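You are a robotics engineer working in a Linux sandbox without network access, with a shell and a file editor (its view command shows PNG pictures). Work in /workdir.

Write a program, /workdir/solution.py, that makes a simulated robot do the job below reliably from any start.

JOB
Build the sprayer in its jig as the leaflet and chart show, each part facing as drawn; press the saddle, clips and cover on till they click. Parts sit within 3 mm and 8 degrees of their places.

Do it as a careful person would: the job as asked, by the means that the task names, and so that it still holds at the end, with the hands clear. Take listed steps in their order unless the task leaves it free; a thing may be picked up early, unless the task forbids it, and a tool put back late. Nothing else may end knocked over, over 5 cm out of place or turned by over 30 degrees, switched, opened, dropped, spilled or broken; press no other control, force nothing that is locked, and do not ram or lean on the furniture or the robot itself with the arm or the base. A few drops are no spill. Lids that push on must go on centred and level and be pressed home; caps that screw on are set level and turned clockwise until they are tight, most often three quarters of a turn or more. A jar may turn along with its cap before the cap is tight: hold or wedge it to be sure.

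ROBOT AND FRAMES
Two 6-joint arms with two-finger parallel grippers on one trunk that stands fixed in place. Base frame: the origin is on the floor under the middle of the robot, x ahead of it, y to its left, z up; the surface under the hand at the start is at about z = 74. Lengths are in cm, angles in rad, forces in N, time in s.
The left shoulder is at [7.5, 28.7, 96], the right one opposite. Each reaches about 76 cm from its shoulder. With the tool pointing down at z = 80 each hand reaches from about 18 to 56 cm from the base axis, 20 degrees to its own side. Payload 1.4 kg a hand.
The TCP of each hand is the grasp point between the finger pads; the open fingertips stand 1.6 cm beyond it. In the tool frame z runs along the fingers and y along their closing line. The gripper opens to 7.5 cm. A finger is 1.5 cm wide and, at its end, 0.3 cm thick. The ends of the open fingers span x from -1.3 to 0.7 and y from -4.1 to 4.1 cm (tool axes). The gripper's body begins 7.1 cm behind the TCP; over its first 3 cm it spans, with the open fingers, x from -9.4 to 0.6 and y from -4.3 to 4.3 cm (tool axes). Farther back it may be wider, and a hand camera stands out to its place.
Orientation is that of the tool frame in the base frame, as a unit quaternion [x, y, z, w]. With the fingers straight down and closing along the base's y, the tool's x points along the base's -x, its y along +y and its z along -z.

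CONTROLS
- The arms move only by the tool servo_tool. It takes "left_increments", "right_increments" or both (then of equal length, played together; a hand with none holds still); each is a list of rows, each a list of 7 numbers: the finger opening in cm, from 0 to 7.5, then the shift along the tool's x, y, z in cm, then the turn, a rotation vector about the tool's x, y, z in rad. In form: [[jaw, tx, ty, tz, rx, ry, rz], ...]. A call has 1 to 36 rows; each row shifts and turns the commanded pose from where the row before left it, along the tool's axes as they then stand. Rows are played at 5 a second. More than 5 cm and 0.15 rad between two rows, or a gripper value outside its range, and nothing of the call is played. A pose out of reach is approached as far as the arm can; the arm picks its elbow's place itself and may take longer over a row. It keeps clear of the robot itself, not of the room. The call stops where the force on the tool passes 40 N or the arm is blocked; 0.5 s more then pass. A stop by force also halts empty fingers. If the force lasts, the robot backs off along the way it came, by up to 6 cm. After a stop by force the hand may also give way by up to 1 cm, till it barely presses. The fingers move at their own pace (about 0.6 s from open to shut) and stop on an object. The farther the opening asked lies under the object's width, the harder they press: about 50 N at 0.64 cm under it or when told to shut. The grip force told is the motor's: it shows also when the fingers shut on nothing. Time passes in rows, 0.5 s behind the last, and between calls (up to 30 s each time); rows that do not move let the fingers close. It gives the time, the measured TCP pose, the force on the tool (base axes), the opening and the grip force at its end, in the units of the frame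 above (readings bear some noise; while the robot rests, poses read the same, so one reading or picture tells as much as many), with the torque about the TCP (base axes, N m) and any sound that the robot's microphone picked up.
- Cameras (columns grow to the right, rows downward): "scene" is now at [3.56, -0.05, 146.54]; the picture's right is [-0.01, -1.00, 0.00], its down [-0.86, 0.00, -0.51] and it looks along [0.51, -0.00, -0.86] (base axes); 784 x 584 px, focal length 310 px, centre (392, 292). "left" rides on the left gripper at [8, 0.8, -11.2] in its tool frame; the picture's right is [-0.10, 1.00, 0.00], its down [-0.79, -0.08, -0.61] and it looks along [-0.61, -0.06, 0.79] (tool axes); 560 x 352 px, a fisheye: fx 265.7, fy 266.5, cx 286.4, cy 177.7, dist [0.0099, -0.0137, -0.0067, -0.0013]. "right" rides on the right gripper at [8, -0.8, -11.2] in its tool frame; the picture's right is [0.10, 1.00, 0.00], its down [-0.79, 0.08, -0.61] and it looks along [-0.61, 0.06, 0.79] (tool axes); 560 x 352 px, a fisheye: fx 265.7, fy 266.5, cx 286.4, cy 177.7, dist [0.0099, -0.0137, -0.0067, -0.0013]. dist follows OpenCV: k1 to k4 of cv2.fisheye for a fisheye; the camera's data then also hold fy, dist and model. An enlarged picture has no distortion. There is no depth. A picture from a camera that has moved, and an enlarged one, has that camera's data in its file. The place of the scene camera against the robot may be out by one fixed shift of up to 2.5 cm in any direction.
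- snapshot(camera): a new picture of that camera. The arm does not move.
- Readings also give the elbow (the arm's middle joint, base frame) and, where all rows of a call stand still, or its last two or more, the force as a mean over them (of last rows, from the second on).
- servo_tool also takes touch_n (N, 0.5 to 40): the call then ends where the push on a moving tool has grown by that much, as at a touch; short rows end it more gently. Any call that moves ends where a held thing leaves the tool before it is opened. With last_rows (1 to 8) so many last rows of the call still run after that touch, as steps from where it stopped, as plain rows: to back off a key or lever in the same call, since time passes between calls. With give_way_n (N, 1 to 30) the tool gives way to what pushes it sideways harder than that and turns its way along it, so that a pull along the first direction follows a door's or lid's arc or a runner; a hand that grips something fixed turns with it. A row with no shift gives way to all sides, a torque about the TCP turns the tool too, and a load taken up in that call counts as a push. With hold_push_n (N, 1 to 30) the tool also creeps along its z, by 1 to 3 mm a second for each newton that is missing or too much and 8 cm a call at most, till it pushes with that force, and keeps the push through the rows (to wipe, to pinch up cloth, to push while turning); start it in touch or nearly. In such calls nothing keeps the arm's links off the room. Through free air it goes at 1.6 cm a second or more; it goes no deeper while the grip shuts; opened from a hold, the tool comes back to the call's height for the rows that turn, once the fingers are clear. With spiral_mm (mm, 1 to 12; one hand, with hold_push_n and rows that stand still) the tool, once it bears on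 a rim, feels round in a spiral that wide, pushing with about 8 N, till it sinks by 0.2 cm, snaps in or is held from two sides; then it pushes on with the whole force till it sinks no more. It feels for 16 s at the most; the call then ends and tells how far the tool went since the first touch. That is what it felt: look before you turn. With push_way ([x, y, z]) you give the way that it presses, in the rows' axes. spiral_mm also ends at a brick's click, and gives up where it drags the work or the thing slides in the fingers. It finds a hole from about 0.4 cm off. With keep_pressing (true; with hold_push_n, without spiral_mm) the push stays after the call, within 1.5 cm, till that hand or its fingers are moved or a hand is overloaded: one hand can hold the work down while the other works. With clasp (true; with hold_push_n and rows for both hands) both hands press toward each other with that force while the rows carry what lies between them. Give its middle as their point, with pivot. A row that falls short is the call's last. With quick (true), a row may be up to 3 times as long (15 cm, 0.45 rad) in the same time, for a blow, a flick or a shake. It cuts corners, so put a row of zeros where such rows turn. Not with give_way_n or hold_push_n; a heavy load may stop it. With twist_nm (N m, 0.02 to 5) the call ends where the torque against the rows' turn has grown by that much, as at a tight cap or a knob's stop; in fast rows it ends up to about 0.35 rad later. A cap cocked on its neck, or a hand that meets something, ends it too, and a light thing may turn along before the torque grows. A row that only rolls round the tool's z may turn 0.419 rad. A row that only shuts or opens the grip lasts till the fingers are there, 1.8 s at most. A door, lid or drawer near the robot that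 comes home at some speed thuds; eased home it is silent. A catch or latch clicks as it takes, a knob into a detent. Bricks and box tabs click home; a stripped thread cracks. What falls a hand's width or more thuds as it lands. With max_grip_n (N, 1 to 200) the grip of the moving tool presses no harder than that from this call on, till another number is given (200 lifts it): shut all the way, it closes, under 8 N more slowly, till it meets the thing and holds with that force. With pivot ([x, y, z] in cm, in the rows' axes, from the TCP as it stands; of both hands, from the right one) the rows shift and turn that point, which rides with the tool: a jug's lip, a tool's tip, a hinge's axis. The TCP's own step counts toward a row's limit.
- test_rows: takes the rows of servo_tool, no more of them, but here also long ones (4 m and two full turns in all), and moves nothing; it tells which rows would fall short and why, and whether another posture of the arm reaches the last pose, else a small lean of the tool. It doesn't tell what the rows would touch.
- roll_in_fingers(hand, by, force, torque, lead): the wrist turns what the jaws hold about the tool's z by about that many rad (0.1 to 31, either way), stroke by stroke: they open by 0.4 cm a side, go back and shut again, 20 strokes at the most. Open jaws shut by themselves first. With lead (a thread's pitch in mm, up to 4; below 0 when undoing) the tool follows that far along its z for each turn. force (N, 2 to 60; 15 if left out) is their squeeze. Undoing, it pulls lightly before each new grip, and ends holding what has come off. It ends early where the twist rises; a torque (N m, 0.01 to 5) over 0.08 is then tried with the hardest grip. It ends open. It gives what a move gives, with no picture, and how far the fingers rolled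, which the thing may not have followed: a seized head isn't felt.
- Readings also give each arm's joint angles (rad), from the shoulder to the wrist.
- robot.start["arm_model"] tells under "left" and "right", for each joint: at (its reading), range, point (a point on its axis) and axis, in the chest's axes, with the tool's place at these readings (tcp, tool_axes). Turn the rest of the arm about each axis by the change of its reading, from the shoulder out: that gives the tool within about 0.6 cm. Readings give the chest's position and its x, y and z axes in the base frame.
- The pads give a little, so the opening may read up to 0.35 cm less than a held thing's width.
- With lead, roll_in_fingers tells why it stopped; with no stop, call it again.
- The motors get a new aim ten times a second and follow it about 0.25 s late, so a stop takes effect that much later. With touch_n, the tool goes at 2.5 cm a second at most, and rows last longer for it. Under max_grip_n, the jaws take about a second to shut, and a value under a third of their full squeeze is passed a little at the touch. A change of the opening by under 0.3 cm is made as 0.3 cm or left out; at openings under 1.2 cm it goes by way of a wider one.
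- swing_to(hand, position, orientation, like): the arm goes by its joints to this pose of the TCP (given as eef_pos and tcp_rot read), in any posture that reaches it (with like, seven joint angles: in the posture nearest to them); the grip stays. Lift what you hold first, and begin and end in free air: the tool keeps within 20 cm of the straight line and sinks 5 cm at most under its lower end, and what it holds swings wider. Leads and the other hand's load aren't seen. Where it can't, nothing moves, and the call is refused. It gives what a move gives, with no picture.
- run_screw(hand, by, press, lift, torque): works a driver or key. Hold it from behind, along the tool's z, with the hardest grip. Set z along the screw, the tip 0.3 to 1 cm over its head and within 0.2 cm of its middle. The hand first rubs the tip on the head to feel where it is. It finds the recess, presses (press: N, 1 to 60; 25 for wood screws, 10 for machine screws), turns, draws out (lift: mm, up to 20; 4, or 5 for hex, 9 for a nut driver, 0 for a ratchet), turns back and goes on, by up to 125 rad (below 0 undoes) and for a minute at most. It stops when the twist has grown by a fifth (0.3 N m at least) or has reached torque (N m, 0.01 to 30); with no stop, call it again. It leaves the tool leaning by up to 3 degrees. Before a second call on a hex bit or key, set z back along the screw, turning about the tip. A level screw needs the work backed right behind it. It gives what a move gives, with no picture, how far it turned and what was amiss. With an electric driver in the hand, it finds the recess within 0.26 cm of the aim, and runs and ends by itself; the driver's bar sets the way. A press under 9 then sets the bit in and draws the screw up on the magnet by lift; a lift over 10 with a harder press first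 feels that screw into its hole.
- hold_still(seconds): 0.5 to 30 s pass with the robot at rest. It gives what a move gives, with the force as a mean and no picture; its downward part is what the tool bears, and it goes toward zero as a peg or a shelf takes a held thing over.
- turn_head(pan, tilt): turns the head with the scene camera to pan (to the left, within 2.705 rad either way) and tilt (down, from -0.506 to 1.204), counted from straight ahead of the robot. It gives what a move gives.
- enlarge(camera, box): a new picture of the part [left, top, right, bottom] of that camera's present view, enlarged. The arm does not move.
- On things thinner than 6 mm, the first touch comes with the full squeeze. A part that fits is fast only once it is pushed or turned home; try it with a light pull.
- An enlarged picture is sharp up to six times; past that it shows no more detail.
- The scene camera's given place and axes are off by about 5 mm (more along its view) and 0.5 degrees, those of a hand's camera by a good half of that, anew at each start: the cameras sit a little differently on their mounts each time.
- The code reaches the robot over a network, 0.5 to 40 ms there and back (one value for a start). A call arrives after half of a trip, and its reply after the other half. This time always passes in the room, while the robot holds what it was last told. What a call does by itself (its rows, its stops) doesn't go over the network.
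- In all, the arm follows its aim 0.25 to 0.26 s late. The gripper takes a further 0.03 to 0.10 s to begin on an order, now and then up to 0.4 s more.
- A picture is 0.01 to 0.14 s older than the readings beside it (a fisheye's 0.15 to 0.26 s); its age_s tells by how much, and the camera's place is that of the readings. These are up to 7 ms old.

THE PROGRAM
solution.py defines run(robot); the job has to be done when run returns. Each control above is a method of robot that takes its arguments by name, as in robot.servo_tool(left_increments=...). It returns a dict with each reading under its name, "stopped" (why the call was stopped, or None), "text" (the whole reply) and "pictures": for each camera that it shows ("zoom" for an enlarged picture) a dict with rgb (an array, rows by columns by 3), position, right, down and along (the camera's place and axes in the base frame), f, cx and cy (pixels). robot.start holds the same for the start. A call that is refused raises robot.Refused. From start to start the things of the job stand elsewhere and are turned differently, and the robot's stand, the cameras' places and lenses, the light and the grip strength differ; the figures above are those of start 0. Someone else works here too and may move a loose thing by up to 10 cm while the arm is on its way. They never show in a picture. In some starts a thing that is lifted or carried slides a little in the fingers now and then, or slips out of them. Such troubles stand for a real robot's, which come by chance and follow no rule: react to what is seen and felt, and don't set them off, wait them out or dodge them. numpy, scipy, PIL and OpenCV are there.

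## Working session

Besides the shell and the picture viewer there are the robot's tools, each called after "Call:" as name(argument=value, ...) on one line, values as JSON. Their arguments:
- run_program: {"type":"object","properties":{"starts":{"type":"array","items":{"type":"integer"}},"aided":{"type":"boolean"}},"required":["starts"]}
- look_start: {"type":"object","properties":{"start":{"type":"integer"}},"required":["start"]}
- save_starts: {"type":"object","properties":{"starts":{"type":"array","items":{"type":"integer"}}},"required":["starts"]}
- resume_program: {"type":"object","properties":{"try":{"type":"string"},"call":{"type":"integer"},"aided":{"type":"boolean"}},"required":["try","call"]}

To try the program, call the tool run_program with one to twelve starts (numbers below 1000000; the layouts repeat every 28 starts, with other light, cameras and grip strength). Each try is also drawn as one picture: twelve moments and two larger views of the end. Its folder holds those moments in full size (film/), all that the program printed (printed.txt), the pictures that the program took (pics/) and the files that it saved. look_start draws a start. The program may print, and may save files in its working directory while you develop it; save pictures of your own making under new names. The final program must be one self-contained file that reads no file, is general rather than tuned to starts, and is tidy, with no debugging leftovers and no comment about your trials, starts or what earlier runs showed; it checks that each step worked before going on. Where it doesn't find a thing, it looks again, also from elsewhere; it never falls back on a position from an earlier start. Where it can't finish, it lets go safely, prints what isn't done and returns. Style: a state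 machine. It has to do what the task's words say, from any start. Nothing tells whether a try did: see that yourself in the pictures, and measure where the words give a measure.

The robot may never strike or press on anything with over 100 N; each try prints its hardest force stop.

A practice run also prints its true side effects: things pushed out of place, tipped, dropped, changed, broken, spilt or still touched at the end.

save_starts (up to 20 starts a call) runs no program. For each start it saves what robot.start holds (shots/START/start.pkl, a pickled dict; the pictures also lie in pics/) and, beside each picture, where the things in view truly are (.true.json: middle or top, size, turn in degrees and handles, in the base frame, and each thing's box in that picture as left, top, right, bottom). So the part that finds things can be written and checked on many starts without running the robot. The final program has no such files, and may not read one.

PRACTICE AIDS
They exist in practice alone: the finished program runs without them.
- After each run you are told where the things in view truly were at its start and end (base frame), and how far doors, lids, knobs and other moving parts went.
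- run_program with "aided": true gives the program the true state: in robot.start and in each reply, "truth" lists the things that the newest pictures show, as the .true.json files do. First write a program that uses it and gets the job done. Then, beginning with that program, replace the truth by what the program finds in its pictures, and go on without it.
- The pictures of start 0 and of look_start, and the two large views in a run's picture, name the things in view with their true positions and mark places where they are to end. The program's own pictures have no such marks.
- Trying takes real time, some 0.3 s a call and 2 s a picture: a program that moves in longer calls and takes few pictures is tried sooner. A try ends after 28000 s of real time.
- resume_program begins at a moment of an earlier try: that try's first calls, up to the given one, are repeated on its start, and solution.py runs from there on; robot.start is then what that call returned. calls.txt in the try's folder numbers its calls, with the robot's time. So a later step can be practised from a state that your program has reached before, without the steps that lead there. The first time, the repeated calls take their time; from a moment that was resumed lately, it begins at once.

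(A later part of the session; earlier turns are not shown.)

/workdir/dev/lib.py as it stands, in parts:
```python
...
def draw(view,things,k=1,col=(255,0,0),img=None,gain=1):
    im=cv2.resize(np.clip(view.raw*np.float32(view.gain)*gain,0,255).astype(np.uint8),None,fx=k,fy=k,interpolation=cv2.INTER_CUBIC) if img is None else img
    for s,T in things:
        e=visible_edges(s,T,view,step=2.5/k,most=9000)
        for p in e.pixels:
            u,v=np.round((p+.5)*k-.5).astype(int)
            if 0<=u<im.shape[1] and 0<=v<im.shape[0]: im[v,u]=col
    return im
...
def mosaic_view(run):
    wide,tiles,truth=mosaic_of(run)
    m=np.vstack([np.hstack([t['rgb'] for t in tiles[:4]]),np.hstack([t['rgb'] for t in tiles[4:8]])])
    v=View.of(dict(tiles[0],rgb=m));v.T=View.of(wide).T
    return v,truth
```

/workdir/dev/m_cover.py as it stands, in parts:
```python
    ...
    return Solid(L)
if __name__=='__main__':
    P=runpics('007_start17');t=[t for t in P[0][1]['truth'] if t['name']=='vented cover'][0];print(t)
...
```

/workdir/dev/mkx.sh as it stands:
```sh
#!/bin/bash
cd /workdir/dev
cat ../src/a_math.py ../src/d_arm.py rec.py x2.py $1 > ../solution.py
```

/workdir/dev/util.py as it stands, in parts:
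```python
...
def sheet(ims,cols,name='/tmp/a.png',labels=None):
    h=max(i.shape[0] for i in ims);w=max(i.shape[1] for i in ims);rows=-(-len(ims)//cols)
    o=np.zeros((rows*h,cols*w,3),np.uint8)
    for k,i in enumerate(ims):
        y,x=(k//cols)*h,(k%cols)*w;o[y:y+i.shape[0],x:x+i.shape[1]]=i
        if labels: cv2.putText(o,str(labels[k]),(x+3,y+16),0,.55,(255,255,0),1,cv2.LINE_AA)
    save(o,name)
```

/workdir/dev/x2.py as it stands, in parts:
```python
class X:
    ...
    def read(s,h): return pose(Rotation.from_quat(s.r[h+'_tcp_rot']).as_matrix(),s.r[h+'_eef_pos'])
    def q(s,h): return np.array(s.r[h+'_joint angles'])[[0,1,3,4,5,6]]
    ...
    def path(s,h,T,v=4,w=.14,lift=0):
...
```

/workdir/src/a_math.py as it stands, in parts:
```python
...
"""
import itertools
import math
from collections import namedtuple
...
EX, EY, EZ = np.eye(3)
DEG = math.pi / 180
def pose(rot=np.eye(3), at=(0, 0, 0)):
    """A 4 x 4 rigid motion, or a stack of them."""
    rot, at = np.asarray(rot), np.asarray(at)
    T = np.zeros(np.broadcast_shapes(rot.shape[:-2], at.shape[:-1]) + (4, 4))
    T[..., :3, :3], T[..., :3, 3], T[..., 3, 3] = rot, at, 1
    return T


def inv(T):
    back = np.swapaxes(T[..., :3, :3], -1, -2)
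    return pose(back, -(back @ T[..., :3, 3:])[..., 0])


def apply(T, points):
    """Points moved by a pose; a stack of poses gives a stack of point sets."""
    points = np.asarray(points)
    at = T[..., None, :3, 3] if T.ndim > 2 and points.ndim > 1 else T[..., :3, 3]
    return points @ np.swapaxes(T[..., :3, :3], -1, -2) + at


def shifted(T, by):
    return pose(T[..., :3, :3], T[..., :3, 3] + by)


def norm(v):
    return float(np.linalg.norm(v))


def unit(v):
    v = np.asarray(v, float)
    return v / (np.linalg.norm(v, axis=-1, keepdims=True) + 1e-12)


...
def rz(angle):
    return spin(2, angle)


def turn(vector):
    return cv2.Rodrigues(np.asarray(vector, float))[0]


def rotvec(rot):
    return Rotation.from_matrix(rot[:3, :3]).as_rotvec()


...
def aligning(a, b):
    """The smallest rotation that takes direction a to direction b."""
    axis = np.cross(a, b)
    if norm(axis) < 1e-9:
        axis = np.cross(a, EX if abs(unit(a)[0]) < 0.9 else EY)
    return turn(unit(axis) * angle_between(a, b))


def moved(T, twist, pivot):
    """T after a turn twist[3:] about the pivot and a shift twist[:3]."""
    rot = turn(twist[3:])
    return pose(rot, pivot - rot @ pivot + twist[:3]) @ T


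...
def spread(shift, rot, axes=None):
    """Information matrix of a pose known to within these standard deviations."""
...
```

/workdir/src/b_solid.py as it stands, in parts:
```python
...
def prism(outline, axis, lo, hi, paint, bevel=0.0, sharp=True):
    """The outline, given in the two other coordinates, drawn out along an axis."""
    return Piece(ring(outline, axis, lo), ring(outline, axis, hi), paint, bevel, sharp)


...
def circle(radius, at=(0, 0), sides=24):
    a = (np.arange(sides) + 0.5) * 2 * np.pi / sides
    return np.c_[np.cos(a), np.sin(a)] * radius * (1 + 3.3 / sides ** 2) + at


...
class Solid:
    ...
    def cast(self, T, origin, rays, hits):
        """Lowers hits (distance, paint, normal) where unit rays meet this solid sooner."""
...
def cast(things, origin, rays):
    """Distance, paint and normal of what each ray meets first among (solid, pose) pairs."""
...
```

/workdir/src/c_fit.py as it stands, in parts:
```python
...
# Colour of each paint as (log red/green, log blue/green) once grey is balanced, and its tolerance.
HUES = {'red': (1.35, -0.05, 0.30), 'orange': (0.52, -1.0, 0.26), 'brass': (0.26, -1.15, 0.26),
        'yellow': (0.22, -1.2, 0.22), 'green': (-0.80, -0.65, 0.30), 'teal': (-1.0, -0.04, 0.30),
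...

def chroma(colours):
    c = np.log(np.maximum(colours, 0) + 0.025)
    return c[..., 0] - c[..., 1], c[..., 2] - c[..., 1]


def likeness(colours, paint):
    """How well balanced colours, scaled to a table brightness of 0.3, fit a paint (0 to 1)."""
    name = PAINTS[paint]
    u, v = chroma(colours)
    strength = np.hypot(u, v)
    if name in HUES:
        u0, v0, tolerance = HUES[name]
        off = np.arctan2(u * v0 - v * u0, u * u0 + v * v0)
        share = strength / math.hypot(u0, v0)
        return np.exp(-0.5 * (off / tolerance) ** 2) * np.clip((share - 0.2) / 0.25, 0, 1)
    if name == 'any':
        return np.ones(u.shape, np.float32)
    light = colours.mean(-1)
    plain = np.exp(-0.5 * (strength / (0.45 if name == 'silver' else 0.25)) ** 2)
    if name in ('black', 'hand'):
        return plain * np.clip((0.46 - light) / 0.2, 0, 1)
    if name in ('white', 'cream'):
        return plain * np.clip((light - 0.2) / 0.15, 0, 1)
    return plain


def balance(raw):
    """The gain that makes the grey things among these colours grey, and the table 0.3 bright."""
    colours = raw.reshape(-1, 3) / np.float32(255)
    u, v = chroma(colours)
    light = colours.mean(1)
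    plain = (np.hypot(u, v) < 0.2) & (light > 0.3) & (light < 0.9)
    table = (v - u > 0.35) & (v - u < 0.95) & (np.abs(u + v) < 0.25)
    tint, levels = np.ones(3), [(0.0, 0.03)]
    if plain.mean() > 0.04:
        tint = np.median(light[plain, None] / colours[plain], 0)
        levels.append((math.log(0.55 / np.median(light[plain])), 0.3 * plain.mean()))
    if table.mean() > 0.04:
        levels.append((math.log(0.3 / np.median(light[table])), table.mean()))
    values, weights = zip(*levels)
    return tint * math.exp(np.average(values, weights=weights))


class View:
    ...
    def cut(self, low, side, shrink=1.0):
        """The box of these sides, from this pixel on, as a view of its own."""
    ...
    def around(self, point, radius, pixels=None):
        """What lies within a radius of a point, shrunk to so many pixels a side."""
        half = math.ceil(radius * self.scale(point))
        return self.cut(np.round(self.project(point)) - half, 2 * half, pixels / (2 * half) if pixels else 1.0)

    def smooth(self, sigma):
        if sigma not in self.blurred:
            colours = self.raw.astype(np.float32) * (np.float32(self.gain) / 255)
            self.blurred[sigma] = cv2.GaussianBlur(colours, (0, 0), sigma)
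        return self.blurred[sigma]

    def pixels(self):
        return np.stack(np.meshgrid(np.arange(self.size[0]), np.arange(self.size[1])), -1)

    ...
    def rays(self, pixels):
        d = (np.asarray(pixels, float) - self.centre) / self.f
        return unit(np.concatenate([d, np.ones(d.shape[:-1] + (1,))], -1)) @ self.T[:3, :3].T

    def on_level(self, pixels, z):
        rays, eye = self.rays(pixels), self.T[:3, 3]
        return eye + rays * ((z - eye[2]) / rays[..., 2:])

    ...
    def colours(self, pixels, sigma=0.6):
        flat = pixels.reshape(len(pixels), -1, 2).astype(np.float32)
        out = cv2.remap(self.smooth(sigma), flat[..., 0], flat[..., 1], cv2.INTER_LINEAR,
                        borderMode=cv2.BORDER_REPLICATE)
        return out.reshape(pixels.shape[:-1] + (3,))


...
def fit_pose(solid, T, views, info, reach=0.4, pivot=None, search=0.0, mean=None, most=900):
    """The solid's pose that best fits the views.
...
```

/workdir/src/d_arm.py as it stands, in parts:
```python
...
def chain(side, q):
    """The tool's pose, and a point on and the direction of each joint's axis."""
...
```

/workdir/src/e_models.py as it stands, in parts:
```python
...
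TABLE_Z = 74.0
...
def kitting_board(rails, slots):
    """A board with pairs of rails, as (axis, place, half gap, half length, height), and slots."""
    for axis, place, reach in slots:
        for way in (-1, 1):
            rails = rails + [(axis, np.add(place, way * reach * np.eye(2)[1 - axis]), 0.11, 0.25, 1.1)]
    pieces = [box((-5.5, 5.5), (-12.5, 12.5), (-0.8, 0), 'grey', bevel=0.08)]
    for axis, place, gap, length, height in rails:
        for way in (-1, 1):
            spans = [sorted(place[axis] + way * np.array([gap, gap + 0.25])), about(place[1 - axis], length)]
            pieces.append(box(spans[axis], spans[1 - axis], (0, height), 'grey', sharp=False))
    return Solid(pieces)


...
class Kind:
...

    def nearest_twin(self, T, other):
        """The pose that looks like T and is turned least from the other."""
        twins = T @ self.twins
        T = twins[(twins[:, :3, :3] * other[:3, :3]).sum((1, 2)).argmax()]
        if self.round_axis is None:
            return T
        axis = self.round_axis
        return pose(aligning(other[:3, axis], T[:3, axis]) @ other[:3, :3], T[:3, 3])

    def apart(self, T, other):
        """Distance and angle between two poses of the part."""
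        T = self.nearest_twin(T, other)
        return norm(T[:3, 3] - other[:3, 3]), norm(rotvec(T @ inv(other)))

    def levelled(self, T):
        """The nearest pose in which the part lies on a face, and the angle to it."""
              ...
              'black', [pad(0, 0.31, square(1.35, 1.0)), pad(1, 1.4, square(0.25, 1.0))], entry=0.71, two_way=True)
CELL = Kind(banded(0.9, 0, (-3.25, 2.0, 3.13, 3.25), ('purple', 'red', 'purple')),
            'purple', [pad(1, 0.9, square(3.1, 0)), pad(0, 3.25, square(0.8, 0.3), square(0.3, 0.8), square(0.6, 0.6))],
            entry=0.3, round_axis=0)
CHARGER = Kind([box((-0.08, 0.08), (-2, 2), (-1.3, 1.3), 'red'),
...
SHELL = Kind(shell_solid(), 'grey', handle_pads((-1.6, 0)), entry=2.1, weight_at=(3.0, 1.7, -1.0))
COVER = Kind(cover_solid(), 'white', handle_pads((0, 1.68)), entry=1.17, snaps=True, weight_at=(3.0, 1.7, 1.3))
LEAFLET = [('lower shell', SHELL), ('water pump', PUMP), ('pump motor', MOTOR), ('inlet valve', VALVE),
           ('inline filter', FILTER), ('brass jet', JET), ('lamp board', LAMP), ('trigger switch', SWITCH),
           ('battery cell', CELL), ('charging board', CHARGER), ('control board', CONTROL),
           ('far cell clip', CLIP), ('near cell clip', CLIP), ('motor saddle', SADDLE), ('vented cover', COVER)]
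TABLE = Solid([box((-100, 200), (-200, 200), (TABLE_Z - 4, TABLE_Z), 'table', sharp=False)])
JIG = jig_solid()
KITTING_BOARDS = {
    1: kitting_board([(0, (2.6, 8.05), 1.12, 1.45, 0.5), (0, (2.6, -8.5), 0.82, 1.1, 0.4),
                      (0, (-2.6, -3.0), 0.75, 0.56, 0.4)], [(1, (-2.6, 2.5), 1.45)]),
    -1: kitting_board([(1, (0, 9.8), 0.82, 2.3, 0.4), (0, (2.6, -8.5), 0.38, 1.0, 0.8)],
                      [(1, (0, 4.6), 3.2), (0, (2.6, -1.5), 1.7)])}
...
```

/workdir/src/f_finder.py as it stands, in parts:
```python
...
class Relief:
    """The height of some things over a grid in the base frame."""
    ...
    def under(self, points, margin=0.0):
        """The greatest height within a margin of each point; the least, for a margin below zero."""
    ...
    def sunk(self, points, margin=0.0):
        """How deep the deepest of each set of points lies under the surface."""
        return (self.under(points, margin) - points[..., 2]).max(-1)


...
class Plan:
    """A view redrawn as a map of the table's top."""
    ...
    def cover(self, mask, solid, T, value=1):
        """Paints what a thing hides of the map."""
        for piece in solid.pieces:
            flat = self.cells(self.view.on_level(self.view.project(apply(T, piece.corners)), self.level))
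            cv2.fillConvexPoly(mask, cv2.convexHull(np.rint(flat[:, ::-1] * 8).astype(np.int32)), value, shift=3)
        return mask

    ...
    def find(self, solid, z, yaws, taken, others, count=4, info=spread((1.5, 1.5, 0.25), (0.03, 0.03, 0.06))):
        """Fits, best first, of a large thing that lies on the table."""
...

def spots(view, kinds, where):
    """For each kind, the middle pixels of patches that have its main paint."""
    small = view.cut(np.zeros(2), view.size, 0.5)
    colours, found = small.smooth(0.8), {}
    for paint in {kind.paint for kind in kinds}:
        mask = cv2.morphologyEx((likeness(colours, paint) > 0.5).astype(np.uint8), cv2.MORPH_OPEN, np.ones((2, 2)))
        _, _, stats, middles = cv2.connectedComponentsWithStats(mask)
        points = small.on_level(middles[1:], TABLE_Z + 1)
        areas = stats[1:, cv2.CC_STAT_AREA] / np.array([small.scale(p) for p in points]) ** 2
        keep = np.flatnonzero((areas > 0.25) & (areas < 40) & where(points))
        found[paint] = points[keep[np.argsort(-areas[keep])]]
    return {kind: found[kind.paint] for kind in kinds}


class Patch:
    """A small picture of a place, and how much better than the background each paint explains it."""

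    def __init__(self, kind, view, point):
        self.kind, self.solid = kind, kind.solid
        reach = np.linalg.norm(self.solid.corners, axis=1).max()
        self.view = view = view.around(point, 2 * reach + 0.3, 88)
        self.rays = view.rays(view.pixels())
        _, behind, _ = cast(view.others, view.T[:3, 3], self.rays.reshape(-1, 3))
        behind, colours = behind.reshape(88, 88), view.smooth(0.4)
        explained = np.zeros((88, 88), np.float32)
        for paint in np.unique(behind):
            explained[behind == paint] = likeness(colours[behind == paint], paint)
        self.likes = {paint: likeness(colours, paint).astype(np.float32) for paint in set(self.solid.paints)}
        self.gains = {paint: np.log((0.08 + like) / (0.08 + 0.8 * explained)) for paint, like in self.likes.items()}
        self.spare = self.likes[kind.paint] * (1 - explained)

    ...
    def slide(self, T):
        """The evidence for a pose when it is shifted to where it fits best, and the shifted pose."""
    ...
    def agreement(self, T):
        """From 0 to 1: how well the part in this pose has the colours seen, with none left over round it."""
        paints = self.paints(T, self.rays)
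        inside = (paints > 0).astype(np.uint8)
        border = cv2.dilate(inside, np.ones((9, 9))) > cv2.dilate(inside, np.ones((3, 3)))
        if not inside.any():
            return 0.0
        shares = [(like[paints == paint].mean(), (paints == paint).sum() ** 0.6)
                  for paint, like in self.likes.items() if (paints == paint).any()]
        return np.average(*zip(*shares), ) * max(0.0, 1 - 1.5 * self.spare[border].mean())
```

```bash
cd /workdir; python3 - <<'E'
p='src/f_finder.py';s=open(p).read()
a=s.index("        shares = [(like[paints")
s=s[:a]+'''        shares, weights = zip(*((like[paints == paint].mean(), (paints == paint).sum() ** 0.6)
                                for paint, like in self.likes.items() if (paints == paint).any()))
        return np.average(shares, weights=weights) * max(0.0, 1 - 1.5 * self.spare[border].mean())

    def likely_poses(self, ground, count):
        """The best few poses that differ clearly, each leaned as far as that helps."""
        floor = ground.under(self.view.on_level(np.full(2, 43.5), TABLE_Z + 1.5))
        trials = [self.slide(shifted(T, floor * EZ)) for T in self.kind.ways_to_lie()]
        trials.sort(key=lambda trial: -trial[0])
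        chosen = []
        for score, T in trials:
            if len(chosen) < count and score > max(30, 0.65 * trials[0][0]):
                if all(self.kind.apart(T, other)[1] > 0.7 for _, other in chosen):
                    chosen.append((score, T))
        for score, T in chosen:
            yield T
            leaned = T
            for angle in (0.35, 0.2, 0.2):
                turned = [self.slide(pose(turn(way * angle * axis) @ leaned[:3, :3], T[:3, 3]))
                          for axis in np.eye(3) for way in (-1, 1)]
                score, leaned = max(turned + [(score, leaned)], key=lambda trial: trial[0])
            if self.kind.levelled(leaned)[1] > 0.1:
                yield leaned


def settled(solid, T, eye, ground):
    """The pose moved along the line of sight till the solid rests on the ground."""
    ray = unit(T[:3, 3] - eye)
    for _ in range(3):
        T = shifted(T, ray * ground.sunk(apply(T, solid.corners), -0.4) / ray[2])
    return T


Sighting = namedtuple('Sighting', 'quality T')


def resting_fit(kind, T, view, ground, height_error, search=0.0):
    """The part's pose near T, lying flat unless it clearly leans, and how well its edges fit."""
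    solid, eye = kind.solid, view.T[:3, 3]
    T = settled(solid, T, eye, ground)
    free = fit_pose(solid, T, [view], spread((0.6, 0.6, 0.2 + height_error), 0.2), 0.35, search=search, most=300)
    T, lean = kind.levelled(free.T)
    if lean > 0.3:
        return free
    flat = fit_pose(solid, settled(solid, T, eye, ground), [view],
                    spread((0.4, 0.4, height_error), (0.006, 0.006, 0.2)), 0.2, most=300)
    return flat if flat.score > free.score - 0.07 or lean < 0.06 else free


def sight(kind, view, point, ground, height_error, expected=None):
    """The best explanation of what lies at a point as a part of this kind."""
    patch = Patch(kind, view, point)
    close = view.around(point, 2 * kind.solid.radius + 1)
    best = Sighting(0.0, None)
    for T in itertools.chain([] if expected is None else [expected], patch.likely_poses(ground, 3)):
        fit = resting_fit(kind, T, close, ground, height_error, 0.8 if T is expected else 0.0)
        quality = fit.score * patch.agreement(fit.T) * (1 if kind.levelled(fit.T)[1] < 0.1 else 0.93)
        if quality > best.quality:
            best = Sighting(quality, fit.T)
    return best


def find_parts(kinds, view, ground, where):
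    """The best sighting for each of these kinds, no two in one place; None where there is none."""
    sightings = []
    for kind, points in spots(view, set(kinds), where).items():
        tried = []
        for point in points:
            if len(tried) < 8 and all(norm(point - other) > 0.6 * kind.solid.radius for other in tried):
                if Patch(kind, view, point).spare[30:58, 30:58].mean() > 0.015:
                    tried.append(point)
                    sightings.append((kind, sight(kind, view, point, ground, 0.05)))
    found, taken = [None] * len(kinds), []
    for kind, (quality, T) in sorted(sightings, key=lambda s: -s[1].quality):
        free = [i for i, other in enumerate(kinds) if other is kind and found[i] is None]
        if free and quality > 0.15 and not any(overlap(kind.solid, T, *other) for other in taken):
            found[free[0]] = Sighting(quality, T)
            taken.append((kind.solid, T))
    return found


def overlap(a, A, b, B):
    """Whether two small solids would be in one place."""
    def inside(solid, T, other, S):
        points = apply(inv(S) @ T, np.vstack([solid.middles, (solid.corners + solid.middle) / 2]))
        return (((points > other.lo - 0.1) & (points < other.hi + 0.1)).all(1)).mean() > 0.25
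    return inside(a, A, b, B) or inside(b, B, a, A)
'''
open(p,'w').write(s)
p='src/e_models.py';s=open(p).read()
s=s.replace('''    def nearest_twin(''','''    def lying(self, rot, at=(0, 0, 0)):
        """The pose with this turn in which the part's lowest corner is as high as the point."""
        return pose(rot, at - EZ * (self.solid.corners @ rot[2]).min())

    @functools.cache
    def ways_to_lie(self):
        """All poses on a level surface that look different, in steps of 15 degrees."""
        poses = []
        for lie, yaw in itertools.product(self.lies, np.arange(24) * np.pi / 12):
            T = self.lying(rz(yaw) @ lie)
            looks = (T @ self.twins)[:, :3, :3]
            if all((looks * other[:3, :3]).sum((1, 2)).max() < 2.99 for other in poses):
                poses.append(T)
        return poses

    def nearest_twin(''')
open(p,'w').write(s)
p='src/a_math.py';s=open(p).read()
s=s.replace("import itertools\n","import functools\nimport itertools\n")
open(p,'w').write(s)
E
python3 --version
cat > dev/t_find.py <<'E'
import sys;sys.path.insert(0,'/workdir/dev')
from lib import *
def large(v):
    plan=Plan(v);v.gain=v.gain*balance(plan.colours[(plan.x>28)&(plan.x<62)][:,np.abs(plan.y)<55]*255);plan=Plan(v)
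    taken=np.zeros(plan.table.shape,np.uint8);things=[(TABLE,pose())]
    f=plan.find(JIG,75,np.arange(-30,31,5)*DEG,taken,things,info=spread((2,2,1.5),(.01,.01,.06)))
    print('jig',[round(x.score,2) for x in f],f[0].T[:3,3],rotvec(f[0].T)/DEG)
    J=f[0].T;eye=v.T[:3,3];fix=moved(pose(),np.r_[0,0,0,rotvec(aligning(J[:3,2],EZ))],eye);fix=shifted(fix,EZ*(75-(fix@J)[2,3]))
    v.T=fix@v.T;J=fix@J;plan=Plan(v);things.append((JIG,J));plan.cover(taken,JIG,J)
    for name,S,z in(('cover',COVER.solid,74),('shell',SHELL.solid,76.1),('L',KITTING_BOARDS[1],74.8),('R',KITTING_BOARDS[-1],74.8)):
        t=time.time();f=plan.find(S,z,np.arange(0,360,6)*DEG,taken,things)
        print(name,[round(x.score,2) for x in f],f[0].T[:3,3],rotvec(f[0].T)/DEG,round(time.time()-t,1))
        things.append((S,f[0].T));plan.cover(taken,S,f[0].T)
    return plan,things,taken
if __name__=='__main__':
  for run in sys.argv[1:]:
    v,truth=mosaic_view(run);t=time.time()
    plan,things,taken=large(v);print(time.time()-t)
    v.others=things;ground=Relief(things[1:]);kinds=[k for n,k in LEAFLET[1:-1]]
    t=time.time();found=find_parts(kinds,v,ground,lambda p:(p[:,0]>22)&(p[:,0]<66)&(np.abs(p[:,1])<62));print(time.time()-t)
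    ims=[]
    for (n,k),f in zip(LEAFLET[1:-1],found):
        if f is None: print(n,None);continue
        c=apply(f.T,k.solid.middle);tr=[x for x in truth if x['name'] in n]
        d=min((c-x['centre'] for x in tr),key=norm) if tr else None
        print('%-15s q %.2f lean %2.0f'%(n,f.quality,k.levelled(f.T)[1]/DEG),d)
        ims.append(draw(v.around(c,4),[(k.solid,f.T)],k=1.5)[:260,:260])
    sheet(ims,7,'/tmp/a_%s.png'%run[-2:])
E
cd dev; python3 t_find.py 010_start28 011_start29 011_start31
```

```text
Python 3.13.15
jig [np.float64(0.92), np.float64(0.2), np.float64(0.11), np.float64(0.06)] [52.264 -3.366 74.976] [-0.211 -0.517  0.16 ]
cover [np.float64(0.97), np.float64(0.44), np.float64(0.15), np.float64(0.1)] [ 57.418 -34.409  74.43 ] [-0.028  0.144 -1.454] 1.6
shell [np.float64(0.92), np.float64(0.16), np.float64(0.12), np.float64(0.05)] [59.434 27.922 76.692] [-0.363 -2.137 -2.737] 2.1
L [np.float64(0.99), np.float64(0.99), np.float64(0.92), np.float64(0.91)] [ 39.541 -38.133  75.069] [-0.513  0.027  5.864] 1.2
R [np.float64(0.92), np.float64(0.91), np.float64(0.46), np.float64(0.46)] [38.824 27.504 75.03 ] [0.521 0.135 0.412] 1.2
7.227564573287964
8.770045518875122
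water pump None
pump motor      q 0.61 lean  0 [ 0.704 -0.007  0.049]
inlet valve     q 0.74 lean  0 [0.635 0.293 0.056]
inline filter   q 0.77 lean  0 [ 0.598 -0.002  0.17 ]
brass jet       q 0.43 lean  0 [ 0.688 -0.089  0.002]
lamp board None
trigger switch  q 0.68 lean  0 [ 0.929 -0.156  0.05 ]
battery cell    q 0.45 lean  0 [ 0.74  -0.112  0.007]
charging board  q 0.65 lean  0 [ 1.059 -0.21   0.313]
control board   q 0.63 lean  0 [ 0.706 -0.607  0.248]
far cell clip   q 0.77 lean  0 [ 0.804 -0.334 -0.002]
near cell clip  q 0.77 lean  0 [ 0.703 -0.272 -0.001]
motor saddle    q 0.64 lean  0 [ 0.682  0.18  -0.003]
jig [np.float64(0.9), np.float64(0.19), np.float64(0.09), np.float64(0.05)] [50.898  3.744 74.753] [0.646 0.085 0.116]
cover [np.float64(0.98), np.float64(0.46), np.float64(0.2), np.float64(0.11)] [ 60.354 -20.714  74.278] [ 0.242  0.241 95.881] 1.6
shell [np.float64(0.94), np.float64(0.15), np.float64(0.11), np.float64(0.1)] [54.715 33.329 76.796] [-0.192 -2.153  0.907] 2.2
L [np.float64(1.0), np.float64(1.0), np.float64(0.98), np.float64(0.98)] [38.21  33.52  75.106] [  -0.302    0.796 -179.641] 1.2
R [np.float64(0.98), np.float64(0.98), np.float64(0.46), np.float64(0.46)] [ 39.638 -29.699  75.027] [  -0.228   -0.644 -177.854] 1.2
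7.209318161010742
9.286015510559082
water pump      q 0.83 lean  0 [ 0.222  1.014 -0.006]
pump motor      q 0.77 lean  0 [0.072 1.346 0.052]
inlet valve     q 0.64 lean  0 [0.132 1.041 0.047]
inline filter   q 0.71 lean  0 [0.197 0.824 0.004]
brass jet       q 0.74 lean  0 [ 0.199  0.913 -0.004]
lamp board None
trigger switch  q 0.86 lean  0 [0.03  0.719 0.38 ]
battery cell    q 0.67 lean  0 [0.099 0.878 0.005]
charging board  q 0.66 lean  0 [0.469 0.713 0.261]
control board   q 0.62 lean  0 [0.106 0.71  0.221]
far cell clip   q 0.81 lean  0 [ 0.197  0.597 -0.001]
near cell clip  q 0.65 lean  0 [ 0.105  0.815 -0.001]
motor saddle    q 0.75 lean  0 [ 0.073  0.979 -0.004]
jig [np.float64(0.84), np.float64(0.17), np.float64(0.06), np.float64(0.05)] [45.951 -3.227 75.325] [ 0.017 -0.255  0.071]
cover [np.float64(0.97), np.float64(0.48), np.float64(0.11), np.float64(0.08)] [ 53.759 -36.439  74.4  ] [-0.031  0.185  0.742] 1.5
shell [np.float64(0.93), np.float64(0.11), np.float64(0.11), np.float64(0.04)] [55.584 19.621 76.709] [-0.504 -2.101 -7.284] 2.0
L [np.float64(0.99), np.float64(0.99), np.float64(0.95), np.float64(0.95)] [ 33.59  -35.814  75.101] [  0.223   0.95  179.504] 1.2
R [np.float64(0.95), np.float64(0.95), np.float64(0.56), np.float64(0.56)] [31.2   27.832 75.07 ] [  -0.338    0.744 -176.206] 1.2
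7.057584047317505
7.739657640457153
water pump      q 0.81 lean  0 [-0.265 -0.352 -0.007]
pump motor      q 0.67 lean  0 [-0.195  0.056  0.043]
inlet valve     q 0.79 lean 25 [-0.116  0.252 -0.444]
inline filter   q 0.75 lean  0 [-0.069 -0.289  0.002]
brass jet       q 0.75 lean 29 [-0.657 -0.377  0.545]
lamp board None
trigger switch  q 0.29 lean 25 [-1.792 83.747  1.218]
battery cell    q 0.67 lean  0 [-0.126 -0.339  0.003]
charging board  q 0.66 lean  0 [ 0.06  -0.44   0.347]
control board   q 0.64 lean  0 [-0.258 -0.663  0.279]
far cell clip   q 0.76 lean  0 [-0.268 -0.658  0.001]
near cell clip  q 0.72 lean  0 [-0.065 -0.366 -0.001]
motor saddle    q 0.75 lean  5 [-0.25  -0.139 -0.069]
```

```bash
cd /workdir/dev; cat > t_hue.py <<'E'
import sys;sys.path.insert(0,'/workdir/dev')
from t_find import *
C={}
def collect(v,things,T,S,name):
    w=v.around(apply(T,S.middle),S.radius+.5);rays=w.rays(w.pixels())
    d,p,n=cast([(S,T)],w.T[:3,3],rays.reshape(-1,3));p=p.reshape(rays.shape[:2]);col=w.smooth(.6)
    for k in np.unique(p):
        m=cv2.erode((p==k).astype(np.uint8),np.ones((3,3)))>0
        if k and m.sum()>5: C.setdefault((PAINTS[k],name),[]).append(col[m])
ims=[]
for run in sys.argv[1:]:
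    v,truth=mosaic_view(run);plan,things,taken=large(v);v.others=things;ground=Relief(things[1:])
    print(v.gain)
    off=apply(things[2][1],COVER.solid.middle)-[x for x in truth if 'cover' in x['name']][0]['centre'];off[2]=0
    for (S,T),n in zip(things[1:],('jig','cover','shell','board','board')): collect(v,things,T,S,n)
    C.setdefault(('table',''),[]).append(plan.colours[(plan.x>28)&(plan.x<62)][:,np.abs(plan.y)<55][taken[(plan.x>28)&(plan.x<62)][:,np.abs(plan.y)<55]==0])
    for x in truth:
        k=[k for n,k in LEAFLET[1:-1] if x['name'] in n]
        if not k: continue
        k=k[0];s=sight(k,v,np.array(x['centre'])+off,ground,.05)
        if s.T is not None and s.quality>.3: collect(v,things,s.T,k.solid,x['name'])
        if s.quality<.62:
            print(x['name'],round(s.quality,2));ims.append(draw(v.around(np.array(x['centre'])+off,4),[(k.solid,s.T)] if s.T is not None else [],k=1.6)[:280,:280])
for (p,n),c in sorted(C.items()):
    c=np.vstack(c);u,w=chroma(c);q=lambda a:np.percentile(a,[10,50,90]).round(2)
    print('%-7s %-15s u'%(p,n),q(u),'v',q(w),'l',q(c.mean(1)),'like',q(likeness(c,PAINT[p])))
sheet(ims,5)
E
python3 t_hue.py 010_start28 011_start29 011_start31 | grep -v float64
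```

```text
[1.075 1.098 1.133]
pump motor 0.61
lamp board 0.41
brass jet 0.45
battery cell 0.45
[1.051 0.998 0.956]
lamp board 0.49
control board 0.62
[1.293 1.292 1.304]
lamp board 0.48
black   brass jet       u [-0.02  0.01  0.04] v [-0.01  0.01  0.11] l [0.1  0.18 0.2 ] like [0.86 0.99 1.  ]
black   control board   u [-0.18 -0.02  0.  ] v [-0.12 -0.01  0.02] l [0.1  0.14 0.17] like [0.67 0.99 1.  ]
black   trigger switch  u [-0.07 -0.02  0.03] v [0.   0.04 0.15] l [0.1  0.13 0.18] like [0.81 0.98 1.  ]
black   water pump      u [-0.07  0.01  0.03] v [-0.01  0.01  0.13] l [0.11 0.18 0.21] like [0.79 1.   1.  ]
blue    jig             u [-0.51 -0.46 -0.34] v [0.45 0.52 0.55] l [0.22 0.37 0.41] like [0.89 0.98 1.  ]
brass   brass jet       u [0.15 0.23 0.25] v [-1.07 -0.98 -0.57] l [0.19 0.35 0.56] like [0.92 1.   1.  ]
brass   pump motor      u [0.11 0.23 0.25] v [-1.02 -0.89 -0.53] l [0.13 0.3  0.39] like [0.86 0.99 1.  ]
cream   control board   u [-0.01  0.02  0.03] v [-0.15 -0.11 -0.1 ] l [0.34 0.53 0.61] like [0.78 0.9  0.92]
cream   lamp board      u [0.01 0.03 0.05] v [-0.11 -0.09  0.03] l [0.26 0.38 0.45] like [0.4  0.9  0.98]
cream   water pump      u [0.03 0.05 0.06] v [-0.12 -0.11 -0.08] l [0.4  0.63 0.8 ] like [0.86 0.88 0.94]
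green   control board   u [-0.68 -0.55 -0.04] v [-0.47 -0.39 -0.1 ] l [0.15 0.21 0.31] like [0.   0.96 0.99]
green   inlet valve     u [-0.83 -0.68 -0.55] v [-0.64 -0.56 -0.34] l [0.13 0.25 0.35] like [0.82 0.99 1.  ]
grey    board           u [-0.02 -0.01  0.  ] v [-0.    0.    0.01] l [0.35 0.5  0.53] like [1. 1. 1.]
grey    jig             u [-0.01  0.    0.01] v [-0.03 -0.02  0.02] l [0.45 0.55 0.57] like [0.99 1.   1.  ]
grey    shell           u [-0.    0.02  0.03] v [-0.01  0.    0.03] l [0.27 0.41 0.75] like [0.99 1.   1.  ]
navy    lamp board      u [-0.25 -0.16 -0.02] v [0.06 0.44 0.56] l [0.16 0.21 0.32] like [0.   0.97 1.  ]
orange  inline filter   u [0.41 0.47 0.51] v [-1.18 -1.01 -0.54] l [0.31 0.47 0.55] like [0.8  0.97 1.  ]
purple  battery cell    u [0.19 0.25 0.27] v [0.5  0.59 0.63] l [0.33 0.47 0.52] like [0.94 0.98 0.99]
red     battery cell    u [1.   1.25 1.44] v [-0.15 -0.11  0.01] l [0.23 0.32 0.38] like [0.96 0.98 1.  ]
red     charging board  u [0.07 0.86 1.06] v [-0.1  -0.05 -0.  ] l [0.17 0.22 0.34] like [0.   0.99 1.  ]
red     pump motor      u [0.59 1.17 1.45] v [-0.11  0.06  0.21] l [0.15 0.19 0.37] like [0.61 0.95 0.99]
red     trigger switch  u [0.99 1.2  1.35] v [-0.15 -0.11 -0.07] l [0.23 0.34 0.36] like [0.97 0.98 1.  ]
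silver  control board   u [-0.34 -0.05 -0.01] v [-0.28 -0.07 -0.01] l [0.15 0.32 0.39] like [0.62 0.98 1.  ]
silver  pump motor      u [-0.07  0.01  0.02] v [-0.05 -0.03  0.11] l [0.26 0.5  0.61] like [0.95 1.   1.  ]
table                   u [-0.28 -0.24 -0.2 ] v [0.26 0.29 0.31] l [0.25 0.3  0.34] like [0.88 0.96 0.99]
teal    cell clip       u [-1.46 -1.08 -0.83] v [-0.01  0.03  0.09] l [0.15 0.22 0.41] like [0.92 0.98 0.99]
white   cover           u [0.01 0.02 0.02] v [-0.01 -0.01  0.02] l [0.43 0.71 0.75] like [0.99 1.   1.  ]
white   inline filter   u [0.01 0.03 0.05] v [-0.03 -0.01  0.01] l [0.48 0.71 0.8 ] like [0.97 0.99 1.  ]
white   water pump      u [0.01 0.02 0.02] v [-0.05 -0.04 -0.03] l [0.82 0.89 0.92] like [0.98 0.99 0.99]
yellow  motor saddle    u [0.17 0.2  0.22] v [-1.34 -1.1  -0.77] l [0.2  0.33 0.57] like [0.97 1.   1.  ]
```

View /tmp/a.png

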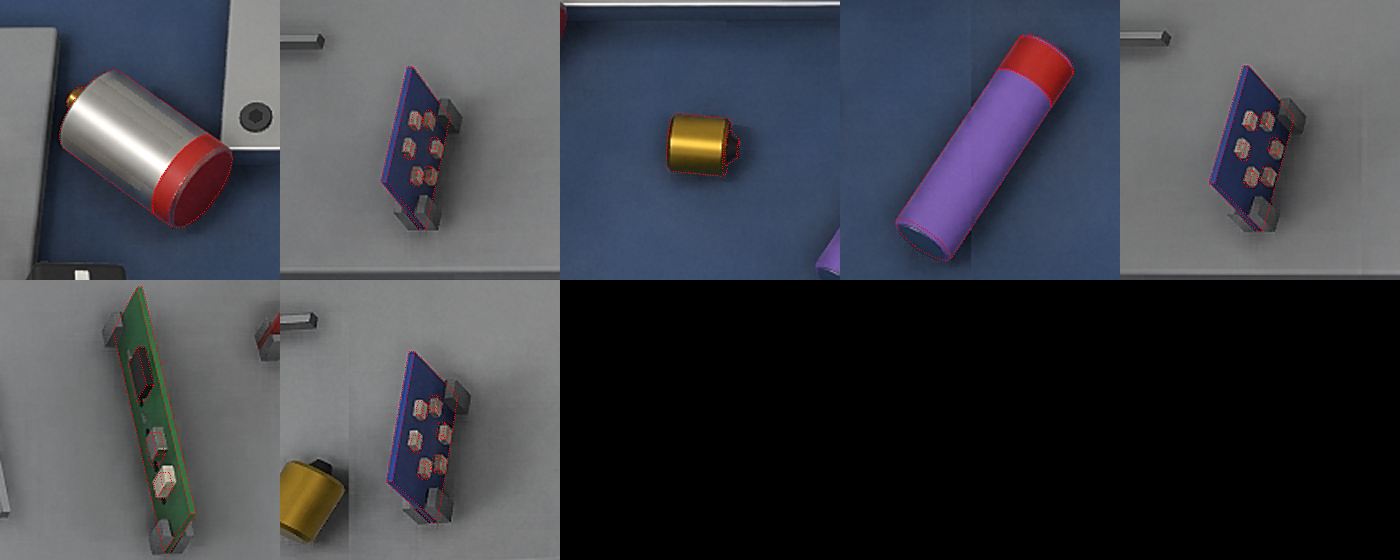

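```bash
cd /workdir; python3 - <<'E'
p='src/c_fit.py';s=open(p).read()
a=s.index("HUES = {");b=s.index("def chroma")
s=s[:a]+'''HUES = {'red': (1.05, -0.04, 0.28), 'orange': (0.47, -1.0, 0.24), 'brass': (0.23, -0.98, 0.22),
        'yellow': (0.2, -1.1, 0.2), 'green': (-0.6, -0.47, 0.28), 'teal': (-1.0, 0.03, 0.28),
        'blue': (-0.46, 0.52, 0.24), 'navy': (-0.17, 0.5, 0.2), 'purple': (0.25, 0.59, 0.24),
        'table': (-0.24, 0.29, 0.26)}


'''+s[b:]
a=s.index("    if name in ('black', 'hand'):");b=s.index("def balance")
s=s[:a]+'''    low, high = SHADES[name]
    return plain * np.clip(np.minimum(light - low, high - light) / 0.13, 0, 1)


'''+s[b:]
s=s.replace('''

def chroma''','''
# Range of brightness of the paints that have no colour.
SHADES = {'black': (-1, 0.38), 'hand': (-1, 0.46), 'grey': (0.1, 9), 'silver': (0.05, 9), 'cream': (0.2, 9),
          'white': (0.23, 9)}


def chroma''',1)
open(p,'w').write(s)
p='src/e_models.py';s=open(p).read()
s=s.replace("(0, height), 'grey', sharp=False))","(0, height), 'grey'))")
s=s.replace("('purple', 'red', 'purple')),\n","('purple', 'red', 'purple'))\n            + [prism(circle(0.78, sides=12), 0, -3.255, 3.255, 'any', sharp=False)],\n")
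open(p,'w').write(s)
p='src/f_finder.py';s=open(p).read()
s=s.replace("for paint in set(self.solid.paints)}","\n                      for paint in set(self.solid.paints) - {PAINT['any']}}").replace("astype(np.float32) \n","astype(np.float32)\n")
a=s.index("        tried = []");b=s.index("    found, taken = [None]")
s=s[:a]+'''        ranked = sorted(((Patch(kind, view, point).spare[32:56, 32:56].mean(), point) for point in points[:30]),
                        key=lambda entry: -entry[0])
        tried = []
        for spare, point in ranked:
            if spare > 0.02 and len(tried) < 7 and all(norm(point - p) > 0.6 * kind.solid.radius for p in tried):
                tried.append(point)
                sightings.append((kind, sight(kind, view, point, ground, 0.05)))
'''+s[b:]
open(p,'w').write(s)
p='dev/t_find.py';s=open(p).read()
s=s.replace("[round(x.score,2) for x in f]","np.array([x.score for x in f])")
s=s.replace("        things.append((S,f[0].T));plan.cover(taken,S,f[0].T)","        T=settled(S,f[0].T,v.T[:3,3],Relief());things.append((S,T));plan.cover(taken,S,T)")
open(p,'w').write(s)
E
cd dev; python3 t_find.py 010_start28 011_start29 011_start31
```

```text
jig [0.918 0.179 0.162 0.059] [52.265 -3.366 74.975] [-0.212 -0.517  0.16 ]
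cover [0.961 0.424 0.162 0.083] [ 57.417 -34.408  74.431] [-0.03   0.148 -1.453] 1.5
shell [0.936 0.155 0.116 0.042] [59.433 27.923 76.694] [-0.345 -2.126 -2.727] 2.2
L [0.87  0.767 0.749 0.679] [38.825 27.506 75.029] [0.519 0.177 0.409] 1.2
R [0.862 0.705 0.295 0.294] [ 39.559 -38.143  75.03 ] [-0.606 -0.008  5.824] 1.2
7.149686336517334
8.168342590332031
water pump None
pump motor      q 0.67 lean  0 [ 0.703 -0.009  0.054]
inlet valve     q 0.70 lean  0 [0.636 0.295 0.057]
inline filter   q 0.72 lean  0 [0.644 0.026 0.075]
brass jet       q 0.51 lean  0 [ 0.692 -0.075  0.001]
lamp board      q 0.50 lean  0 [ 0.588 -0.009  0.183]
trigger switch  q 0.72 lean  0 [ 0.929 -0.154  0.05 ]
battery cell    q 0.59 lean  0 [ 0.735 -0.108  0.011]
charging board  q 0.77 lean  0 [ 1.127 -0.288  0.186]
control board   q 0.73 lean  0 [ 0.771 -0.674  0.106]
far cell clip   q 0.79 lean  0 [ 0.703 -0.272 -0.001]
near cell clip  q 0.76 lean  0 [ 0.805 -0.331 -0.001]
motor saddle    q 0.70 lean  0 [ 0.681  0.183 -0.003]
jig [0.902 0.189 0.087 0.043] [50.898  3.744 74.753] [0.646 0.086 0.116]
cover [0.977 0.422 0.194 0.095] [ 60.355 -20.714  74.278] [ 0.243  0.24  95.881] 1.5
shell [0.932 0.156 0.106 0.101] [54.709 33.325 76.803] [-0.206 -2.154  0.875] 2.0
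L [0.935 0.755 0.745 0.743] [38.222 33.529 75.08 ] [0.541 0.188 0.358] 1.2
R [0.868 0.693 0.362 0.309] [ 39.656 -29.705  74.991] [-0.51   0.117  2.104] 1.3
7.05624794960022
8.304141283035278
water pump      q 0.85 lean  0 [ 0.224  1.015 -0.006]
pump motor      q 0.78 lean  0 [0.073 1.346 0.052]
inlet valve     q 0.61 lean  0 [0.158 1.051 0.047]
inline filter   q 0.63 lean  0 [0.201 0.823 0.001]
brass jet       q 0.79 lean  0 [ 0.203  0.919 -0.003]
lamp board      q 0.61 lean  0 [-0.028  1.216  0.192]
trigger switch  q 0.87 lean  0 [0.073 0.666 0.287]
battery cell    q 0.75 lean  0 [0.1   0.878 0.005]
charging board  q 0.78 lean  0 [0.522 0.668 0.164]
control board   q 0.70 lean  0 [0.171 0.672 0.109]
far cell clip   q 0.78 lean  0 [ 0.198  0.596 -0.001]
near cell clip  q 0.64 lean  0 [ 0.109  0.818 -0.001]
motor saddle    q 0.79 lean  0 [ 0.073  0.978 -0.004]
jig [0.834 0.17  0.071 0.056] [45.952 -3.227 75.324] [ 0.014 -0.254  0.071]
cover [0.962 0.466 0.091 0.046] [ 53.759 -36.435  74.4  ] [-0.029  0.185  0.741] 1.5
shell [0.93  0.114 0.11  0.045] [55.597 19.63  76.697] [-0.519 -2.111 -7.282] 2.0
L [0.921 0.771 0.752 0.724] [31.201 27.835 75.074] [0.485 0.292 3.787] 1.2
R [0.875 0.703 0.426 0.426] [ 33.606 -35.818  75.064] [-0.716  0.093 -0.533] 1.2
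6.886986255645752
6.734091520309448
water pump      q 0.85 lean  0 [-0.264 -0.349 -0.007]
pump motor      q 0.70 lean  0 [-0.193  0.061  0.043]
inlet valve     q 0.78 lean 25 [-0.108  0.262 -0.456]
inline filter   q 0.74 lean  0 [-0.067 -0.286  0.002]
brass jet       q 0.71 lean  0 [-0.351 -0.107  0.221]
lamp board      q 0.59 lean  0 [-0.406  0.05   0.192]
trigger switch  q 0.73 lean  0 [-0.131 -0.801  0.05 ]
battery cell    q 0.73 lean  0 [-0.133 -0.329  0.011]
charging board  q 0.76 lean  0 [ 0.117 -0.512  0.221]
control board   q 0.75 lean  0 [-0.199 -0.725  0.133]
far cell clip   q 0.78 lean  0 [-0.267 -0.654  0.001]
near cell clip  q 0.73 lean  0 [-0.065 -0.363 -0.001]
motor saddle    q 0.77 lean  4 [-0.268 -0.129 -0.069]
```

```bash
cd /workdir/dev; cat > /tmp/t.py <<'E'
import sys;sys.path.insert(0,'/workdir/dev')
from t_find import *
v,truth=mosaic_view('010_start28');plan,things,taken=large(v);v.others=things;ground=Relief(things[1:])
pts=spots(v,{PUMP},lambda p:(p[:,0]>22)&(p[:,0]<66)&(np.abs(p[:,1])<62))[PUMP]
print(len(pts))
for p in pts[:30]: print(p,Patch(PUMP,v,p).spare[32:56,32:56].mean())
w=v.around(np.array([34,13.5,75.7]),5);c=w.smooth(.8)
sheet([draw(w,[]),np.dstack([(likeness(c,PAINT['black'])*255).astype(np.uint8)]*3)],2)
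E
python3 /tmp/t.py
```

```text
jig [0.918 0.179 0.162 0.059] [52.265 -3.366 74.975] [-0.212 -0.517  0.16 ]
cover [0.961 0.424 0.162 0.083] [ 57.417 -34.408  74.431] [-0.03   0.148 -1.453] 1.5
shell [0.936 0.155 0.116 0.042] [59.433 27.923 76.694] [-0.345 -2.126 -2.727] 2.1
L [0.87  0.767 0.749 0.679] [38.825 27.506 75.029] [0.519 0.177 0.409] 1.2
R [0.862 0.705 0.295 0.294] [ 39.559 -38.143  75.03 ] [-0.606 -0.008  5.824] 1.2
58
[24.681 36.27  75.   ] 0.52912873
[35.26  19.491 75.   ] 0.0013230135
[56.118 28.838 75.   ] 0.01728136
[ 34.72  -34.942  75.   ] 0.010855786
[57.631 33.49  75.   ] 0.020820055
[36.28  29.879 75.   ] 0.09966996
[ 58.596 -20.259  75.   ] 0.25032228
[57.329 29.522 75.   ] 0.019173104
[ 55.454 -31.954  75.   ] 0.029617038
[ 38.344 -33.827  75.   ] 0.03035009
[65.358 29.883 75.   ] 0.002361527
[52.482 30.273 75.   ] 0.017443068
[58.083 36.677 75.   ] 0.0034110923
[63.523 17.715 75.   ] 0.022925964
[64.898 21.344 75.   ] 0.007148346
[65.368 19.519 75.   ] 0.008009596
[52.885 36.95  75.   ] 0.017873673
[41.307 42.743 75.   ] 0.046079792
[64.898 32.809 75.   ] 0.006841937
[ 42.288 -39.552  75.   ] 0.025000686
[ 27.786 -57.894  75.   ] 0.2178609
[ 47.818 -29.956  75.   ] 0.013800489
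[61.706 36.95  75.   ] 0.0126876645
[36.7   17.216 75.   ] 0.02358345
[65.168 23.694 75.   ] 0.0069643324
[64.985 17.824 75.   ] 0.010696934
[35.524  5.312 75.   ] 0.06621727
[27.789 21.306 75.   ] 0.1621866
[62.257 29.954 75.   ] 0.005555933
[62.675 36.021 75.   ] 0.0027984364
```

View /tmp/a.png

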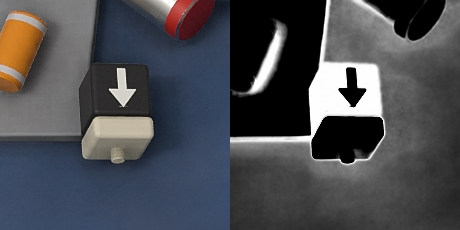

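```bash
cd /workdir; python3 - <<'E'
p='src/f_finder.py';s=open(p).read()
a=s.index("def spots(");b=s.index("class Patch")
s=s[:a]+'''def spots(view, paint, where):
    """The places, clearest first, at which a view of about 10 pixels a cm shows a patch of this paint."""
    mask = (likeness(view.smooth(0.8), paint) > 0.55).astype(np.float32)
    share = cv2.GaussianBlur(mask, (0, 0), 4.5) + 0.2 * cv2.GaussianBlur(mask, (0, 0), 12)
    rows, columns = np.nonzero((share > 0.2) & (share == cv2.dilate(share, np.ones((15, 15)))))
    order = np.argsort(-share[rows, columns])
    points = view.on_level(np.c_[columns, rows][order], TABLE_Z + 1.3)
    return points[where(points)]


'''+s[b:]
s=s.replace('''    sightings = []
    for kind, points in spots(view, set(kinds), where).items():
        ranked = sorted(((Patch(kind, view, point).spare[32:56, 32:56].mean(), point) for point in points[:30]),
''','''    sightings, small = [], view.cut(np.zeros(2), view.size, 0.5)
    for kind in dict.fromkeys(kinds):
        points = spots(small, kind.paint, where)[:40]
        ranked = sorted(((Patch(kind, view, point).spare[32:56, 32:56].mean(), point) for point in points),
''')
open(p,'w').write(s)
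p='src/c_fit.py';s=open(p).read()
s=s.replace("(0.45 if name == 'silver' else 0.25)","{'silver': 0.45, 'cream': 0.28}.get(name, 0.21)")
open(p,'w').write(s)
E
cd dev; python3 t_find.py 010_start28 011_start29 011_start31 | grep -v "\] \[" | cut -c1-32 | paste - - - 
```

```text
6.8810858726501465	10.557568311691284	water pump      q 0.78 lean 22 [
pump motor      q 0.65 lean  0 [	inlet valve     q 0.70 lean  0 [	inline filter   q 0.71 lean  0 [
brass jet       q 0.50 lean  0 [	lamp board      q 0.56 lean  0 [	trigger switch  q 0.27 lean  9 [
battery cell    q 0.59 lean  0 [	charging board  q 0.77 lean  0 [	control board   q 0.75 lean  0 [
far cell clip None	near cell clip None	motor saddle    q 0.70 lean  0 [
7.040131330490112	10.71586799621582	water pump      q 0.85 lean  0 [
pump motor      q 0.78 lean  0 [	inlet valve     q 0.60 lean  0 [	inline filter   q 0.62 lean  0 [
brass jet       q 0.79 lean  0 [	lamp board      q 0.61 lean  0 [	trigger switch  q 0.84 lean  0 [
battery cell    q 0.75 lean  0 [	charging board  q 0.77 lean  0 [	control board   q 0.69 lean  0 [
far cell clip None	near cell clip None	motor saddle    q 0.79 lean  0 [
7.1519598960876465	9.851483821868896	water pump      q 0.83 lean  0 [
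pump motor      q 0.70 lean  0 [	inlet valve     q 0.79 lean 25 [	inline filter   q 0.73 lean  0 [
brass jet       q 0.70 lean  0 [	lamp board      q 0.59 lean  0 [	trigger switch  q 0.67 lean  0 [
battery cell    q 0.73 lean  0 [	charging board  q 0.77 lean  0 [	control board   q 0.75 lean  0 [
far cell clip   q 0.79 lean  0 [	near cell clip  q 0.72 lean  0 [	motor saddle    q 0.77 lean  4 [
```

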